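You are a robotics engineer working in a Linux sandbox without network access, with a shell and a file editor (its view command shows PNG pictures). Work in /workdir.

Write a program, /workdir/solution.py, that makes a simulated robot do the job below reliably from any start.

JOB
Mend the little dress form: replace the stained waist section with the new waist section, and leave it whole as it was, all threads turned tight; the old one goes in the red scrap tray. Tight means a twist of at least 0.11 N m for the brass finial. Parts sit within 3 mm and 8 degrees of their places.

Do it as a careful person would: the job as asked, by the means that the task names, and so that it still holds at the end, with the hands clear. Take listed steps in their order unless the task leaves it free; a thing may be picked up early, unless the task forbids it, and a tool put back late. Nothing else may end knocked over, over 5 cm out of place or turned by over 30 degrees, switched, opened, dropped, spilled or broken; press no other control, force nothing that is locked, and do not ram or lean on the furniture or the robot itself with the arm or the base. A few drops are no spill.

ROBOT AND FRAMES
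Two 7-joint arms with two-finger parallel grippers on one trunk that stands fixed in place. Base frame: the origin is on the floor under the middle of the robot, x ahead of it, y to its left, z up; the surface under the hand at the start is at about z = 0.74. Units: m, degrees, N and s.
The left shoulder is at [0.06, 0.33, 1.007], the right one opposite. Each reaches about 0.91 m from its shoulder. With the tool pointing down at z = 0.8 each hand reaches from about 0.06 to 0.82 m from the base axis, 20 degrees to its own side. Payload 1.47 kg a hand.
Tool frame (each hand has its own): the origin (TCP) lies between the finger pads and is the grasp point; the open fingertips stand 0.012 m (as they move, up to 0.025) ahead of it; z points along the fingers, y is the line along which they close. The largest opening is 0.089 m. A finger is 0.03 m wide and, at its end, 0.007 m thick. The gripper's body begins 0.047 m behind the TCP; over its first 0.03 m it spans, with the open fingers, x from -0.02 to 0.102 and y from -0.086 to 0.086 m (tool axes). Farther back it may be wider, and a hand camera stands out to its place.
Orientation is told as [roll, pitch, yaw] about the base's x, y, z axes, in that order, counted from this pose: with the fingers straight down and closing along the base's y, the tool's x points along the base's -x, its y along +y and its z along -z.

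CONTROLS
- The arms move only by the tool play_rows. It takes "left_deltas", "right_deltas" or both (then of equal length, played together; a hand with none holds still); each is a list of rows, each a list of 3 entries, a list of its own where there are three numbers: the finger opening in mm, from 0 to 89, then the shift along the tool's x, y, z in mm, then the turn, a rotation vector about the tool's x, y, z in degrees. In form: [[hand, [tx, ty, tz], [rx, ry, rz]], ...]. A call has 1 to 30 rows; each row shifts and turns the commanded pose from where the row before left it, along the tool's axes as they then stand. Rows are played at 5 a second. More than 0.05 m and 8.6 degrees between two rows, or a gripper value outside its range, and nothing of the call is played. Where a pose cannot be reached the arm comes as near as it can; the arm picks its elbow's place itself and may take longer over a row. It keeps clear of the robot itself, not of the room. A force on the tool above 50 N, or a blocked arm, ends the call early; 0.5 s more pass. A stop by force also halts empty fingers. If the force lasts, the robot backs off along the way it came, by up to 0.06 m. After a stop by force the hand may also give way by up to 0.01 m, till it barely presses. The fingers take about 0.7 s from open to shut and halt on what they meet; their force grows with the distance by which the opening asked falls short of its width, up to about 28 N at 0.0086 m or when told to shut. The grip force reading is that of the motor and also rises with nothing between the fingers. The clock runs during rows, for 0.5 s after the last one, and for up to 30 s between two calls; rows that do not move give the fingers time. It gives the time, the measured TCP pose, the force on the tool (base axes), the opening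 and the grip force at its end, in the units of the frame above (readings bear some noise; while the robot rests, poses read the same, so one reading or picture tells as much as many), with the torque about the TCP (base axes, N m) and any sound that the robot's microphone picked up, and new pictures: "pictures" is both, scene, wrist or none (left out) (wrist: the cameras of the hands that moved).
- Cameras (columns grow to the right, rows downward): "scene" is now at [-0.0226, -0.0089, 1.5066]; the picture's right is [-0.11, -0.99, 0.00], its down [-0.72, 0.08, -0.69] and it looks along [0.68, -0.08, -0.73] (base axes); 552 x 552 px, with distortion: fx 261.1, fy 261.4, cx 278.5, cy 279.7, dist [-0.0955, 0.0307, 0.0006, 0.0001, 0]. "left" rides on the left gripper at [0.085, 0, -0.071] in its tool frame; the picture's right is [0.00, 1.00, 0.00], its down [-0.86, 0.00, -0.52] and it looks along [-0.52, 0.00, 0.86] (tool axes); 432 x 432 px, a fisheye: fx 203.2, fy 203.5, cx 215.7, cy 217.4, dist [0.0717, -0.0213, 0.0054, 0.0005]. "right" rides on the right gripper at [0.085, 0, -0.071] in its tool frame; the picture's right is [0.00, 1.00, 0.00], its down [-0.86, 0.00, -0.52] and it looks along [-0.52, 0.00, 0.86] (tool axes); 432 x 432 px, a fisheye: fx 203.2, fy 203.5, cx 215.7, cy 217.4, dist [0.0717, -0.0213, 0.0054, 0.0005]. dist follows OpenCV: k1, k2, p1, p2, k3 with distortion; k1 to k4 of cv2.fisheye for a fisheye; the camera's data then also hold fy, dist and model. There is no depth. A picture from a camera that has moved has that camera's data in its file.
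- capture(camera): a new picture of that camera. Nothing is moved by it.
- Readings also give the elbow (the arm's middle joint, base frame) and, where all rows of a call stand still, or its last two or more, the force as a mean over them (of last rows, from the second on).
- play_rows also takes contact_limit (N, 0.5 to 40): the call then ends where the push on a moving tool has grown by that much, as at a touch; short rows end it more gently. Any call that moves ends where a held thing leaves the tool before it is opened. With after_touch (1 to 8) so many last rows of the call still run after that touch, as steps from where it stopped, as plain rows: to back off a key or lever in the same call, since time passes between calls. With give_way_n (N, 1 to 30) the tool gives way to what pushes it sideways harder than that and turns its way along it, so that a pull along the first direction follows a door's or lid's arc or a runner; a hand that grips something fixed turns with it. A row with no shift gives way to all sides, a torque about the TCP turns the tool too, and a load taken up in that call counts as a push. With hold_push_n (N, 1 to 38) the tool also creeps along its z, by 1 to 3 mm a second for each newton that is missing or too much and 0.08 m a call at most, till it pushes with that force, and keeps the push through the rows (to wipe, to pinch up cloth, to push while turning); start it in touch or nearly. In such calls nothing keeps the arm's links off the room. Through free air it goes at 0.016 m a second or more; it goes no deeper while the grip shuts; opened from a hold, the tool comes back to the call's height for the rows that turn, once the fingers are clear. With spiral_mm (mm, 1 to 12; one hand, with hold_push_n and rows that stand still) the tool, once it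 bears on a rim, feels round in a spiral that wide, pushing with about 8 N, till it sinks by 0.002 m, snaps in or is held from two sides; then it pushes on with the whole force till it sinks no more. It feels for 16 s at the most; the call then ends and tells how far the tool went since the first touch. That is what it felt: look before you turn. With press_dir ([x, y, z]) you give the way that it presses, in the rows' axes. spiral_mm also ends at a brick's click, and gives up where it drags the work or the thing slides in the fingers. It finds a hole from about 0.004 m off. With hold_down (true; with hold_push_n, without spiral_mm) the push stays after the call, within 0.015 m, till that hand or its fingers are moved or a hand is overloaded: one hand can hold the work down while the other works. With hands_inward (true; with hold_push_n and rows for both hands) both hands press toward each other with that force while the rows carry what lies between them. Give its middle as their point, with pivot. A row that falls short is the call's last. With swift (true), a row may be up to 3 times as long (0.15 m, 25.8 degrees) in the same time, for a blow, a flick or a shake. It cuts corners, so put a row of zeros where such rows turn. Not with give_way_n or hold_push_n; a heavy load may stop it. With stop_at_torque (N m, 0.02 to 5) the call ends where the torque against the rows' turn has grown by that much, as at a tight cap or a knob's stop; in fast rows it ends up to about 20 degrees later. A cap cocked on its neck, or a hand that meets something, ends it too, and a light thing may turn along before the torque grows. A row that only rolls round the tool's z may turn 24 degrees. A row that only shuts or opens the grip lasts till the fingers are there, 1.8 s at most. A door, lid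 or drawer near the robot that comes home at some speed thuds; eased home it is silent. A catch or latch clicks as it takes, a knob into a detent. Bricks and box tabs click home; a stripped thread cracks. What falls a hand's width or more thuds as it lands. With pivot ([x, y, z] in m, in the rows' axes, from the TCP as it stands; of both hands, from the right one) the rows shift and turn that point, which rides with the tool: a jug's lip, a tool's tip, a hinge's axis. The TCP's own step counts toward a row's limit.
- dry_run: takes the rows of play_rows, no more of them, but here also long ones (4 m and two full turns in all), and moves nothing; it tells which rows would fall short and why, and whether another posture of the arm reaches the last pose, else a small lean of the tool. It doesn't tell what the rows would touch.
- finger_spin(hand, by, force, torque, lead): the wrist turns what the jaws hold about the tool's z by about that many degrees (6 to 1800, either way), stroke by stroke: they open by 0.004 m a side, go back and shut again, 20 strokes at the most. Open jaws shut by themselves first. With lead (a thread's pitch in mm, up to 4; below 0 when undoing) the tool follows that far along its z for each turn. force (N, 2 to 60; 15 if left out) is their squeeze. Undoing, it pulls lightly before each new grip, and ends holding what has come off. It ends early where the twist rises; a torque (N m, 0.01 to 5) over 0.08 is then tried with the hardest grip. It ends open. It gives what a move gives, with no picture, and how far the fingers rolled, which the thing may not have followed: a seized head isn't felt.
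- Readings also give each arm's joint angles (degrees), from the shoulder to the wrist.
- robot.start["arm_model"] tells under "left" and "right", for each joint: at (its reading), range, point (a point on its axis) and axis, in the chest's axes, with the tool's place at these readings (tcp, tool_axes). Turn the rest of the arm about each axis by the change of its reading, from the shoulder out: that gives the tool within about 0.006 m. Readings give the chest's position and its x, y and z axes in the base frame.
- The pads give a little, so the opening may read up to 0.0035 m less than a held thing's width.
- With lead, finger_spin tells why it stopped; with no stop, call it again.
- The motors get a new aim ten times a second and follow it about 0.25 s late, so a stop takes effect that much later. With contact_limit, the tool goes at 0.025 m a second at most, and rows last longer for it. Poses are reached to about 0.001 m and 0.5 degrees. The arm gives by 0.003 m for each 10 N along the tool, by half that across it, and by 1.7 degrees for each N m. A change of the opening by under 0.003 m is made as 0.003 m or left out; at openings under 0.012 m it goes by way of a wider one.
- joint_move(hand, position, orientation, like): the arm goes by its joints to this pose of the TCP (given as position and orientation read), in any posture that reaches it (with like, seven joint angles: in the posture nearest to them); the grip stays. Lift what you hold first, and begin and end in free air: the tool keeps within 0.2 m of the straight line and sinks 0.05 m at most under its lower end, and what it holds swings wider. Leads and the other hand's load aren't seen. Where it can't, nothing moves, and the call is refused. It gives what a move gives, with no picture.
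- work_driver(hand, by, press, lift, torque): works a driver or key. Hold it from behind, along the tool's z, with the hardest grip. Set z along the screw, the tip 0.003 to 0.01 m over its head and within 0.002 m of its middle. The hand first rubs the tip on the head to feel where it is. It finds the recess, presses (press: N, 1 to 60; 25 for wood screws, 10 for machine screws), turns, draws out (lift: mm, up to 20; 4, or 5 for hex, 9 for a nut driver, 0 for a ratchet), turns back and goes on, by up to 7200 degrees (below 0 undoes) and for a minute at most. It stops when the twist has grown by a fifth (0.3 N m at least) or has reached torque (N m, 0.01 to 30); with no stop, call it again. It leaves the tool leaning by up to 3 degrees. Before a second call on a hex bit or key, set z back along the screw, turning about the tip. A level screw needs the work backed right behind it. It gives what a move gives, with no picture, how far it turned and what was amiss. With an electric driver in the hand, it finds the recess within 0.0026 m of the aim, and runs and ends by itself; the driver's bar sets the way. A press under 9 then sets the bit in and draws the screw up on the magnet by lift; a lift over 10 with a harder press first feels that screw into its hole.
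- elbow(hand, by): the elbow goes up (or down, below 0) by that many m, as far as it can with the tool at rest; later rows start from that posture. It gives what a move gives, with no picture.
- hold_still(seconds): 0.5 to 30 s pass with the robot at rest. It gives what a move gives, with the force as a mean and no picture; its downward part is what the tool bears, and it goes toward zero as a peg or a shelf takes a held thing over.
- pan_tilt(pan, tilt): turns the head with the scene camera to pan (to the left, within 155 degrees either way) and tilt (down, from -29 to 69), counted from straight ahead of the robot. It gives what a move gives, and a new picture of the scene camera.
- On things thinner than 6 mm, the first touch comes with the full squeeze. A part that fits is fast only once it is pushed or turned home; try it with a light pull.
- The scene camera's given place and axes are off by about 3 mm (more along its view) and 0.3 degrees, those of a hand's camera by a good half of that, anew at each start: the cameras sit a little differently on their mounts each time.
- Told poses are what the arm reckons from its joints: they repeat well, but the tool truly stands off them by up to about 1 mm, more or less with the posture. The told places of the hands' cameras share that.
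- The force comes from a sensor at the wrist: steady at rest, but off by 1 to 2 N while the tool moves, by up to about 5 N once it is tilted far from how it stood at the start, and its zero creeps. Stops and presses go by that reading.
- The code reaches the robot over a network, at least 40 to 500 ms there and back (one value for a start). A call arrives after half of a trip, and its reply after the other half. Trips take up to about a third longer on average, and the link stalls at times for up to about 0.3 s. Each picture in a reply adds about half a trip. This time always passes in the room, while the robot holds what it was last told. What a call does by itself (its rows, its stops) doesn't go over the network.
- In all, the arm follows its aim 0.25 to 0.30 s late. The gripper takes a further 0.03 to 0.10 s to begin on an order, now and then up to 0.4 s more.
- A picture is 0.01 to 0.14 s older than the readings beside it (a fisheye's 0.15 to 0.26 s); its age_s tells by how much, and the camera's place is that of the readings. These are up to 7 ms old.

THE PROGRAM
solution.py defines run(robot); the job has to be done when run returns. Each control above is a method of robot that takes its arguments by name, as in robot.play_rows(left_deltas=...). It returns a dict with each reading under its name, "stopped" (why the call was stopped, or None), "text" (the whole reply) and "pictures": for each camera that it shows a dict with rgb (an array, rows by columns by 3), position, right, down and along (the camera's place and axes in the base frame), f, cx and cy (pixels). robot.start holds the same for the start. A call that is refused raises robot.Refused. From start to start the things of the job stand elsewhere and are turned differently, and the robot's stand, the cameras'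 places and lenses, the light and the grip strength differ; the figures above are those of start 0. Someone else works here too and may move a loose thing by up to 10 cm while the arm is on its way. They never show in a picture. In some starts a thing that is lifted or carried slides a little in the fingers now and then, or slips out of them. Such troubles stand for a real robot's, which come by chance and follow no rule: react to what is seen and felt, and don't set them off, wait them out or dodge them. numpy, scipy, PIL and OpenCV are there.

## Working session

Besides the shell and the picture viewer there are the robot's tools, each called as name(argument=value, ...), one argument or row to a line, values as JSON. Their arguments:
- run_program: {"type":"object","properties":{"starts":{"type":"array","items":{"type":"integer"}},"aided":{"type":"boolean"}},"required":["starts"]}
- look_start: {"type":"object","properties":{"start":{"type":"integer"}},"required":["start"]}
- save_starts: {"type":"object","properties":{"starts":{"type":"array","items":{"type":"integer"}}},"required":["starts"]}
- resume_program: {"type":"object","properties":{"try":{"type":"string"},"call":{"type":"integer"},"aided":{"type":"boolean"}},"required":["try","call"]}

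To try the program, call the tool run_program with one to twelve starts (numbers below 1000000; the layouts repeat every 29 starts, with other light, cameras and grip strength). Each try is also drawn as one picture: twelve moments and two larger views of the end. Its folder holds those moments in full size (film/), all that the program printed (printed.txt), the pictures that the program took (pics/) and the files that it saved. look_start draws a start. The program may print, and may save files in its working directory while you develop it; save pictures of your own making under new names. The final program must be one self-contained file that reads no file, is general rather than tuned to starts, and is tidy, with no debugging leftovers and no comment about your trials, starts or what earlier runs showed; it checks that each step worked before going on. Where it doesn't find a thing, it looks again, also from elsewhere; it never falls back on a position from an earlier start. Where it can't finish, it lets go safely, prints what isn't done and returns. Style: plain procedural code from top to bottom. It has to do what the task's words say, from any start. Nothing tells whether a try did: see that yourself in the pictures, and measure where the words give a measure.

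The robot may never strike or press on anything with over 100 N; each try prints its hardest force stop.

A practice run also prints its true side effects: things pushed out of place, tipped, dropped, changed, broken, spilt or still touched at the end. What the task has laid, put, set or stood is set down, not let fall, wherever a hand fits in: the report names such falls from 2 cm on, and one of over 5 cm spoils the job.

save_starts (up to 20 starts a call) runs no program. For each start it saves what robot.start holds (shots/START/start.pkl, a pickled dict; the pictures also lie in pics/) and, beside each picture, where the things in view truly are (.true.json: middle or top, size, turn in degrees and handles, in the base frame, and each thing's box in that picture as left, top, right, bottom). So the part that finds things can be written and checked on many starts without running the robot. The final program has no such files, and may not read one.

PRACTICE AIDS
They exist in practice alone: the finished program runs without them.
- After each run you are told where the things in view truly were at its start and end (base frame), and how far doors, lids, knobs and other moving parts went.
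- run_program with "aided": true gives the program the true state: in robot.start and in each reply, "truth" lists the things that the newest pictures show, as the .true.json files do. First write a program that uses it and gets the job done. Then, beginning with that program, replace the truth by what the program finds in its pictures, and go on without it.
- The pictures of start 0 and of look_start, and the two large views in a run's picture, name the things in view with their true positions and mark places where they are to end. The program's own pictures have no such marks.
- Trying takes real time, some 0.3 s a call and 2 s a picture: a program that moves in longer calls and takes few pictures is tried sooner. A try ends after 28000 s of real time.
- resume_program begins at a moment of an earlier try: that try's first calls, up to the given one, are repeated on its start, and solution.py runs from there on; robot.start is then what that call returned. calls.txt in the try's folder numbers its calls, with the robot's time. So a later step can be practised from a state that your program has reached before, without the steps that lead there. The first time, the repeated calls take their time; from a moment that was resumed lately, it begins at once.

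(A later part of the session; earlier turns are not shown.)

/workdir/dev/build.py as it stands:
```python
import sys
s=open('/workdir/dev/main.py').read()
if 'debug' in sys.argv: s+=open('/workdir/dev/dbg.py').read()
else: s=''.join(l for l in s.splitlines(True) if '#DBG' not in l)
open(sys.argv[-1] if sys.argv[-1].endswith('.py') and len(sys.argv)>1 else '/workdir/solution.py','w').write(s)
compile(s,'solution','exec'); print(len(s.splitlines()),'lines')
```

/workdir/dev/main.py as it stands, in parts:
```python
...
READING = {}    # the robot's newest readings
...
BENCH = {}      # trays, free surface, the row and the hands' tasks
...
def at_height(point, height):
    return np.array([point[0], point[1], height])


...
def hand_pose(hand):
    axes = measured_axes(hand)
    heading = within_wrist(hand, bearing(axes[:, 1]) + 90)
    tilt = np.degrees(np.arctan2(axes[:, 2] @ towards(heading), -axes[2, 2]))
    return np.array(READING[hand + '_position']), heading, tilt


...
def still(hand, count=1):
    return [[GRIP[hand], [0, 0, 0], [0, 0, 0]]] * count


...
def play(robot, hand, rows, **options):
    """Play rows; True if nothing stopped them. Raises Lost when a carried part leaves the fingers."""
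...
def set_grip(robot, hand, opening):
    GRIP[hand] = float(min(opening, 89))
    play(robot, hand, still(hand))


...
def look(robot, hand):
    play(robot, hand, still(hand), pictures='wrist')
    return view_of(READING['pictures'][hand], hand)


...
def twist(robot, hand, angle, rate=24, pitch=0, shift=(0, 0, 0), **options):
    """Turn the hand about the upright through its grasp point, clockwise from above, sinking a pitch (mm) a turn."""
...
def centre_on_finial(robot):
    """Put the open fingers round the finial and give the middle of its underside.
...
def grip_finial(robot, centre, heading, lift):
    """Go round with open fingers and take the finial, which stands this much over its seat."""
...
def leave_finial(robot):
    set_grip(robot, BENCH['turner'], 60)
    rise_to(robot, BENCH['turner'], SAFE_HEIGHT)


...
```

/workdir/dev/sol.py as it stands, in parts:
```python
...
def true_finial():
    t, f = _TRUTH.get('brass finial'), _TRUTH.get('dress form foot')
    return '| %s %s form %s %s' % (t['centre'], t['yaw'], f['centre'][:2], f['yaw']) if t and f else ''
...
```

```bash
cd /workdir && for s in 4013 4017 4022 4014; do echo == $s; grep -E ' screw |tighten|finial \[' runs/083_start$s/log.txt | cut -c1-170 | tail -14; echo; grep -E ' unscrew|pull' runs/083_start$s/log.txt | cut -c1-150 | (head -3); done
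cat > dev/y6.py <<'EOF'
def go(robot):
    hand = BENCH['turner']
    centre = centre_on_finial(robot)
    heading = BENCH['middle'] + 40
    set_grip(robot, hand, 42)
    twist(robot, hand, hand_pose(hand)[1] - heading)
    play(robot, hand, still(hand, 2))
    idle_force, idle = np.array(READING[hand + '_ft_force']), np.array(READING[hand + '_moment'])
    look(robot, hand); print('before', true_finial())
    grip_finial(robot, centre, heading, 0)
    for angle in [0] + [3] * 14:
        strain = at_height(READING[hand + '_ft_force'] - idle_force, 0)
        twist(robot, hand, angle, rate=1.5, shift=0.0003 * strain, hold_push_n=5)
        m = np.array(READING[hand + '_moment']) - idle
        look(robot, hand)
        print(angle, round(hand_pose(hand)[1], 1), m.round(2), (READING[hand + '_ft_force'] - idle_force).round(1), true_finial())
        if m[2] > 0.55: break
    leave_finial(robot)
    look(robot, hand); print('after', true_finial())
EOF
python3 dev/res.py dev/y6.py 083_start4013:1291 083_start4017:1079
```

```text
== 4013
1142 screw 2.1 True r[ 0.6649 -0.0222  1.0025] -28/20 F[-2.3, 0.5, 5.4] M[0.05, 0.01, 0.02] g27.6 
1154 screw 1.7 True r[ 0.6648 -0.0222  1.0015] -28/20 F[-2.7, 0.6, 5.6] M[-0.05, 0.06, 0.04] g27.6 
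1168 screw 1.4 True r[ 0.6652 -0.0224  1.0027] -28/20 F[-0.3, 0.1, 4.8] M[-0.13, 0.04, 0.02] g27.2 
1180 screw 1.1 True r[ 0.6653 -0.0225  1.0013] -28/20 F[-1.0, 0.5, 4.1] M[0.01, -0.11, 0.03] g27.6 
1195 screw 0.8 True r[ 0.6656 -0.0225  1.001 ] -28/20 F[-3.1, 1.2, 5.4] M[-0.01, -0.01, 0.02] g27.2 
1207 screw 0.5 True r[ 0.6652 -0.0223  1.0012] -28/20 F[0.3, 0.2, 4.2] M[0.05, -0.04, 0.01] g27.6 
1220 screw 0.2 True r[ 0.6648 -0.022   1.0006] -28/20 F[-0.5, 2.0, 4.6] M[0.07, -0.02, 0.03] g27.6 
1234 screw -0.1 True r[ 0.6655 -0.0225  1.0014] -28/20 F[-1.5, -0.3, 4.7] M[0.05, 0.0, 0.01] g26.8 
1246 screw -0.3 False r[ 0.6652 -0.0223  1.0012] -12/20 F[0.4, -0.1, -0.2] M[-0.06, -0.03, -0.21] g27.9 
1267 tighten [-0.04  0.13  0.18  0.24  0.34] r[ 0.666  -0.023   1.0015] 44/20 F[-0.3, -0.3, 4.0] M[-0.06, -0.14, 0.36] g27.2
1274 finial [ 0.6684 -0.0202  0.9728] q0.75 
1279 finial [ 0.669  -0.0202  0.9724] q0.82 
1283 finial [ 0.6703 -0.0228  0.9727] q0.77 
1288 finial [ 0.6657 -0.0197  0.9724] q0.77 

82 unscrew 110 False r[ 0.6653 -0.0217  1.0022] 82/20 F[-0.3, 2.5, -0.1] M[0.1, -0.05, -0.01] g27.9 
95 unscrew 221 False r[ 0.6651 -0.0226  1.0018] 82/20 F[-1.2, 1.1, 0.2] M[0.15, -0.05, 0.03] g27.6 
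109 unscrew 331 False r[ 0.6655 -0.0222  1.0024] 82/20 F[-2.2, 0.2, -0.1] M[0.09, 0.06, 0.01] g27.6 
== 4017
952 screw 2.3 True l[0.721  0.1706 1.0033] -69/20 F[-0.4, 0.1, 2.0] M[-0.02, 0.04, -0.04] g27.7 
963 screw 2.0 True l[0.7207 0.1708 1.0027] -69/20 F[0.4, -0.6, 4.4] M[0.02, -0.01, -0.02] g27.7 
973 screw 1.7 True l[0.7209 0.1706 1.0024] -69/20 F[0.4, 0.4, 4.6] M[0.02, 0.09, -0.01] g27.0 
986 screw 1.4 True l[0.721  0.1704 1.0016] -69/20 F[-0.3, 0.5, 4.7] M[0.02, 0.12, 0.0] g27.7 
996 screw 1.1 True l[0.7212 0.1703 1.0018] -69/21 F[2.3, -1.2, 4.9] M[0.01, 0.14, -0.01] g27.4 
1008 screw 0.8 True l[0.7212 0.1703 1.0009] -69/20 F[-2.5, 1.4, 4.6] M[0.13, 0.0, -0.02] g27.7 
1020 screw 0.5 True l[0.7209 0.1709 1.0014] -69/20 F[-0.9, 1.4, 4.4] M[0.03, 0.08, -0.01] g27.7 
1032 screw 0.2 True l[0.721  0.1699 1.0007] -69/20 F[0.1, -0.9, 4.0] M[-0.11, 0.01, -0.01] g27.0 
1044 screw -0.1 False l[0.7202 0.1715 1.0018] -52/20 F[-2.0, 1.1, 0.1] M[-0.07, 0.11, -0.09] g27.7 
1059 tighten [-0.03  0.11  0.19  0.12  0.22  0.38] l[0.7205 0.172  1.0015] -3/20 F[2.0, -0.6, 4.2] M[-0.07, 0.04, 0.36] g27.4
1064 finial [0.7226 0.1728 0.9708] q0.73 
1069 finial [0.7227 0.1726 0.9705] q0.77 
1072 finial [0.7221 0.1709 0.9704] q0.78 
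1076 finial [0.7215 0.1746 0.9711] q0.77 

60 unscrew 110 False l[0.7197 0.1704 1.0009] 41/20 F[1.1, -1.7, 0.0] M[0.0, -0.02, 0.0] g28.1 
72 unscrew 220 False l[0.7191 0.1703 1.0018] 41/20 F[1.8, -1.8, 2.7] M[0.0, 0.01, -0.02] g27.7 
83 unscrew 330 False l[0.7197 0.17   1.0028] 41/20 F[-1.5, -2.9, 2.5] M[0.0, 0.05, 0.0] g27.7 
== 4022
851 screw 6.0 True l[0.677  0.1211 1.0034] -139/-0 F[-2.4, -2.8, 2.1] M[0.2, -0.07, 0.02] g27.6 
863 screw 5.3 True l[0.6767 0.121  1.0025] -139/1 F[-0.5, -3.9, 2.1] M[0.17, 0.01, 0.01] g27.6 
875 screw 4.7 True l[0.6778 0.1216 1.0012] -139/-0 F[0.0, 0.5, 1.5] M[0.19, 0.03, 0.02] g27.6 
886 screw 4.0 True l[0.6771 0.1214 1.0016] -139/-0 F[1.4, 1.0, 2.4] M[0.16, 0.03, 0.02] g27.6 
897 screw 3.3 True l[0.6772 0.1212 1.0005] -139/-0 F[1.1, 0.8, 0.0] M[0.14, 0.02, 0.03] g27.6 
908 screw 2.7 True l[0.6774 0.1215 0.9992] -139/-0 F[-2.1, 0.0, -0.1] M[0.19, -0.05, -0.02] g28.0 
917 screw 2.0 True l[0.6771 0.1214 0.9985] -139/0 F[-0.2, -1.5, -0.3] M[0.17, -0.04, -0.02] g27.6 
931 screw 1.3 True l[0.6768 0.1212 0.9981] -139/-0 F[-1.6, -1.5, 4.5] M[0.25, 0.11, 0.03] g27.6 
947 screw 0.7 False l[0.6777 0.1217 0.9967] -139/0 F[-1.0, -0.8, 0.2] M[0.13, -0.09, 0.01] g27.6 
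964 tighten [0.03 0.09 0.15 0.19 0.25] l[0.6772 0.1211 0.9976] -2/0 F[-0.1, -1.1, 5.3] M[0.14, -0.04, 0.26] g27.6
969 finial [0.6805 0.1204 0.97  ] q0.86 
974 finial [0.6804 0.1202 0.9686] q0.87 
977 finial [0.6754 0.12   0.9681] q0.90 
981 finial [0.6769 0.1241 0.9688] q0.81 

59 unscrew 240 False l[0.6778 0.1206 0.9982] 101/-0 F[-1.8, -1.4, -1.0] M[0.05, 0.04, 0.0] g27.2 
69 unscrew 480 False l[0.6778 0.1198 0.9984] 101/0 F[0.5, -2.6, -0.3] M[-0.11, 0.12, 0.01] g27.6 
80 unscrew 720 False l[0.6775 0.1199 0.9989] 101/-0 F[0.6, -0.7, 0.3] M[0.06, 0.03, -0.01] g28.0 
== 4014
805 screw 5.5 True l[0.645  0.1234 1.002 ] -140/-0 F[0.9, 1.3, 1.6] M[0.08, 0.06, -0.02] g27.6 
819 screw 4.8 True l[0.6445 0.1229 1.0023] -140/-0 F[1.8, 0.7, 3.0] M[0.07, 0.1, -0.01] g27.6 
830 screw 4.1 True l[0.6446 0.1227 1.001 ] -140/-0 F[2.5, 1.2, 0.0] M[0.08, 0.07, 0.01] g27.9 
839 screw 3.5 True l[0.6446 0.1229 1.0007] -140/0 F[2.6, 1.4, 2.5] M[0.08, 0.04, 0.02] g27.6 
852 screw 2.8 True l[0.6445 0.123  0.9991] -140/-0 F[3.0, 0.3, 0.0] M[0.12, -0.02, 0.02] g27.6 
863 screw 2.1 True l[0.6448 0.1232 0.9998] -140/-0 F[2.8, 1.1, 2.3] M[0.11, 0.08, 0.02] g27.9 
878 screw 1.5 True l[0.6443 0.1228 0.9981] -140/0 F[0.5, 0.2, 4.3] M[0.13, 0.19, 0.02] g27.6 
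893 screw 0.8 True l[0.6443 0.1227 0.9975] -140/-0 F[0.2, -0.1, 5.7] M[0.02, 0.14, 0.01] g27.6 
908 screw 0.1 False l[0.6441 0.1226 0.9971] -140/0 F[1.1, -0.1, 0.3] M[0.06, 0.06, 0.07] g27.6 
928 tighten [-0.03  0.12  0.16  0.19  0.23] l[0.6441 0.1225 0.9977] -3/0 F[1.7, -0.9, 4.8] M[-0.04, 0.02, 0.23] g27.6
934 finial [0.6462 0.1222 0.9694] q0.83 
939 finial [0.6463 0.1223 0.968 ] q0.86 
942 finial [0.6432 0.1212 0.9679] q0.89 
946 finial [0.6437 0.125  0.9686] q0.77 

61 unscrew 240 False l[0.6456 0.1214 0.9989] 101/0 F[0.5, 1.4, -0.5] M[0.0, 0.05, 0.02] g27.6 
73 unscrew 480 False l[0.6456 0.121  0.9984] 100/0 F[-1.1, 2.3, 0.0] M[0.03, 0.04, -0.01] g27.6 
84 unscrew 720 False l[0.6464 0.1206 0.9995] 100/-0 F[-1.6, -1.8, -1.2] M[-0.04, -0.11, 0.01] g27.9 
083_start4013 t 1291.0 call ['643', '1291.0', 's', 'play_rows']
083_start4017 t 1078.6 call ['647', '1078.6', 's', 'play_rows']
```

resume_program(
  try="083_start4013",
  call=643,
  aided=true,
)

```text
start 4013: the program ran to its end; ended at 1368 s after 53 calls; force stops 0; side effects: none; picture: runs/084_start4013/film.png
truly, at the start (base frame, m): dress form foot middle [0.665, -0.023, 0.86], turned -74.0 degrees; seat section middle [0.668, -0.022, 0.806], turned -74.0 degrees; hip section middle [0.667, -0.022, 0.828], turned -74.0 degrees; new waist section middle [0.58, 0.143, 0.755], turned -86.0 degrees; rib section middle [0.663, -0.024, 0.872], turned -74.0 degrees; bust section middle [0.661, -0.024, 0.894], turned -74.0 degrees; chest section middle [0.662, -0.024, 0.916], turned -74.0 degrees; shoulder section middle [0.666, -0.023, 0.938], turned -74.0 degrees; neck block middle [0.665, -0.023, 0.959], turned -74.0 degrees; brass finial middle [0.665, -0.023, 0.986],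 turned -74.0 degrees; stained waist section middle [0.666, -0.023, 0.85], turned -74.0 degrees; red scrap tray top [0.486, -0.202, 0.744], turned -109.0 degrees
truly, at the end (base frame, m): dress form foot middle [0.666, -0.022, 0.86], turned -75.0 degrees; seat section middle [0.669, -0.022, 0.806], turned -77.0 degrees; hip section middle [0.669, -0.022, 0.828], turned -78.0 degrees; new waist section middle [0.667, -0.022, 0.85], turned -75.0 degrees; rib section middle [0.664, -0.023, 0.872], turned -76.0 degrees; bust section middle [0.662, -0.024, 0.894], turned -75.0 degrees; chest section middle [0.663, -0.023, 0.916], turned -74.0 degrees; shoulder section middle [0.667, -0.022, 0.938], turned -74.0 degrees; neck block middle [0.666, -0.022, 0.959], turned -76.0 degrees; brass finial middle [0.666, -0.022, 0.986], turned -36.0 degrees; stained waist section middle [0.488, -0.203, 0.755], turned -46.0 degrees; red scrap tray top [0.486, -0.203, 0.744], turned -109.0 degrees; green spares tray middle [0.579, 0.143, 0.746], turned -86.0 degrees; red scrap tray middle [0.486, -0.203, 0.752], turned -109.0 degrees; leaflet middle [0.93, -0.28, 0.873], turned -90.0 degrees
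before | [0.666, -0.023, 0.986] -28.0 form [0.666, -0.023] -74.0
0 67.1 [0.   0.16 0.06] [-2.2 -0.9  6.8] | [0.666, -0.023, 0.986] -28.0 form [0.666, -0.023] -74.0
3 64.5 [-0.05  0.03  0.2 ] [-1.4 -1.   5.9] | [0.666, -0.023, 0.986] -28.0 form [0.666, -0.023] -74.0
3 61.3 [-0.01  0.    0.18] [0.5 0.5 5.5] | [0.666, -0.023, 0.986] -28.0 form [0.666, -0.023] -74.0
3 58.5 [0.05 0.06 0.13] [0.5 0.4 6.1] | [0.666, -0.023, 0.986] -29.0 form [0.666, -0.023] -74.0
3 55.1 [0.06 0.1  0.08] [0.4 0.1 5.3] | [0.666, -0.023, 0.986] -29.0 form [0.666, -0.023] -74.0
3 52.2 [0.   0.03 0.05] [0.1 0.6 5.7] | [0.666, -0.023, 0.986] -29.0 form [0.666, -0.023] -74.0
3 49.0 [0.02 0.07 0.  ] [0.4 0.3 6.2] | [0.666, -0.023, 0.986] -29.0 form [0.666, -0.023] -74.0
3 46.4 [-0.01  0.07  0.1 ] [-1.9 -1.   6.7] | [0.666, -0.023, 0.986] -29.0 form [0.666, -0.023] -74.0
3 43.4 [ 0.03 -0.01  0.28] [1.2 0.7 6.2] | [0.666, -0.023, 0.986] -29.0 form [0.666, -0.023] -74.0
3 40.5 [-0.06 -0.04  0.31] [0.3 0.  6.6] | [0.666, -0.023, 0.986] -31.0 form [0.666, -0.023] -74.0
3 37.5 [0.02 0.01 0.4 ] [0.9 0.5 5.2] | [0.666, -0.023, 0.986] -34.0 form [0.666, -0.023] -74.0
3 34.7 [-0.04 -0.06  0.34] [0.5 0.1 6.3] | [0.666, -0.022, 0.986] -35.0 form [0.666, -0.022] -75.0
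3 31.4 [-0.11  0.01  0.27] [0.2 0.7 6.2] | [0.666, -0.022, 0.986] -36.0 form [0.666, -0.022] -75.0
3 28.6 [-0.14  0.01  0.26] [-1.2 -1.   6.5] | [0.666, -0.022, 0.986] -36.0 form [0.666, -0.022] -75.0
3 25.6 [-0.05 -0.04  0.24] [0.4 0.6 6. ] | [0.666, -0.022, 0.986] -36.0 form [0.666, -0.022] -75.0
after | [0.666, -0.022, 0.986] -36.0 form [0.666, -0.022] -75.0
```

resume_program(
  try="083_start4017",
  call=647,
  aided=true,
)

```text
start 4017: the program ran to its end; ended at 1137 s after 51 calls; force stops 0; side effects: none; picture: runs/085_start4017/film.png
truly, at the start (base frame, m): dress form foot middle [0.72, 0.172, 0.86], turned -112.0 degrees; seat section middle [0.722, 0.171, 0.806], turned -112.0 degrees; hip section middle [0.722, 0.172, 0.828], turned -112.0 degrees; new waist section middle [0.588, 0.337, 0.755], turned -90.0 degrees; rib section middle [0.717, 0.173, 0.872], turned -112.0 degrees; bust section middle [0.716, 0.174, 0.894], turned -112.0 degrees; chest section middle [0.717, 0.174, 0.916], turned -112.0 degrees; shoulder section middle [0.72, 0.172, 0.938], turned -112.0 degrees; neck block middle [0.72, 0.172, 0.959], turned -112.0 degrees; brass finial middle [0.72, 0.172, 0.986], turned -112.0 degrees; stained waist section middle [0.72, 0.172, 0.85], turned -112.0 degrees; red scrap tray top [0.525, 0.049, 0.744], turned -108.0 degrees
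truly, at the end (base frame, m): dress form foot middle [0.72, 0.174, 0.86], turned -112.0 degrees; seat section middle [0.722, 0.174, 0.806], turned -112.0 degrees; hip section middle [0.722, 0.174, 0.828], turned -112.0 degrees; new waist section middle [0.721, 0.174, 0.85], turned -111.0 degrees; rib section middle [0.718, 0.175, 0.872], turned -112.0 degrees; bust section middle [0.716, 0.176, 0.894], turned -113.0 degrees; chest section middle [0.717, 0.176, 0.916], turned -115.0 degrees; shoulder section middle [0.721, 0.174, 0.938], turned -114.0 degrees; neck block middle [0.721, 0.174, 0.959], turned -113.0 degrees; brass finial middle [0.72, 0.174, 0.986], turned -81.0 degrees; stained waist section middle [0.522, 0.048, 0.755], turned -109.0 degrees; red scrap tray top [0.526, 0.049, 0.744], turned -108.0 degrees; green spares tray middle [0.588, 0.337, 0.746], turned -90.0 degrees; red scrap tray middle [0.526, 0.049, 0.752], turned -108.0 degrees; leaflet middle [0.983, -0.091, 0.873], turned -90.0 degrees
before | [0.72, 0.174, 0.986] -74.0 form [0.72, 0.174] -110.0
0 26.3 [0.14 0.01 0.08] [-0.5 -0.8  4.1] | [0.72, 0.174, 0.986] -74.0 form [0.72, 0.174] -110.0
3 24.0 [-0.05  0.05  0.2 ] [-2.2  1.5  5.2] | [0.72, 0.174, 0.986] -75.0 form [0.72, 0.175] -111.0
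3 20.8 [-0.02  0.02  0.25] [ 1.8 -0.6  4.7] | [0.72, 0.175, 0.986] -76.0 form [0.72, 0.175] -111.0
3 18.0 [-0.01  0.03  0.2 ] [-0.7  1.3  5.2] | [0.72, 0.175, 0.986] -76.0 form [0.72, 0.175] -111.0
3 15.0 [0.   0.   0.16] [ 0.4 -0.1  4.2] | [0.72, 0.175, 0.986] -76.0 form [0.72, 0.175] -111.0
3 11.9 [ 0.08 -0.02  0.13] [ 0.7 -0.1  3.8] | [0.72, 0.175, 0.986] -76.0 form [0.72, 0.175] -111.0
3 8.6 [-0.01  0.04  0.08] [-1.7  0.7  4.3] | [0.72, 0.175, 0.986] -76.0 form [0.72, 0.175] -111.0
3 5.7 [0.04 0.03 0.06] [1.1 0.  5.1] | [0.72, 0.175, 0.986] -76.0 form [0.72, 0.175] -111.0
3 2.4 [ 0.12  0.07 -0.05] [ 0.4 -0.5  4.1] | [0.72, 0.175, 0.986] -76.0 form [0.72, 0.175] -111.0
3 -0.4 [-0.06 -0.02  0.  ] [-1.3  1.7  4.4] | [0.72, 0.175, 0.986] -76.0 form [0.72, 0.175] -111.0
3 -3.1 [0.03 0.   0.21] [-0.4  0.3  5.5] | [0.72, 0.175, 0.986] -76.0 form [0.72, 0.175] -111.0
3 -5.9 [0.06 0.03 0.4 ] [ 1.5 -0.4  4.5] | [0.72, 0.175, 0.986] -77.0 form [0.72, 0.175] -111.0
3 -9.1 [-0.05  0.05  0.38] [-1.1 -0.1  5.2] | [0.72, 0.175, 0.986] -79.0 form [0.72, 0.175] -111.0
3 -12.1 [-0.05  0.    0.34] [0.9 0.2 5.1] | [0.72, 0.175, 0.986] -80.0 form [0.72, 0.175] -111.0
3 -14.9 [-0.09  0.03  0.29] [-0.4 -1.1  4.4] | [0.72, 0.174, 0.986] -81.0 form [0.72, 0.174] -112.0
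after | [0.72, 0.174, 0.986] -81.0 form [0.72, 0.174] -112.0
```

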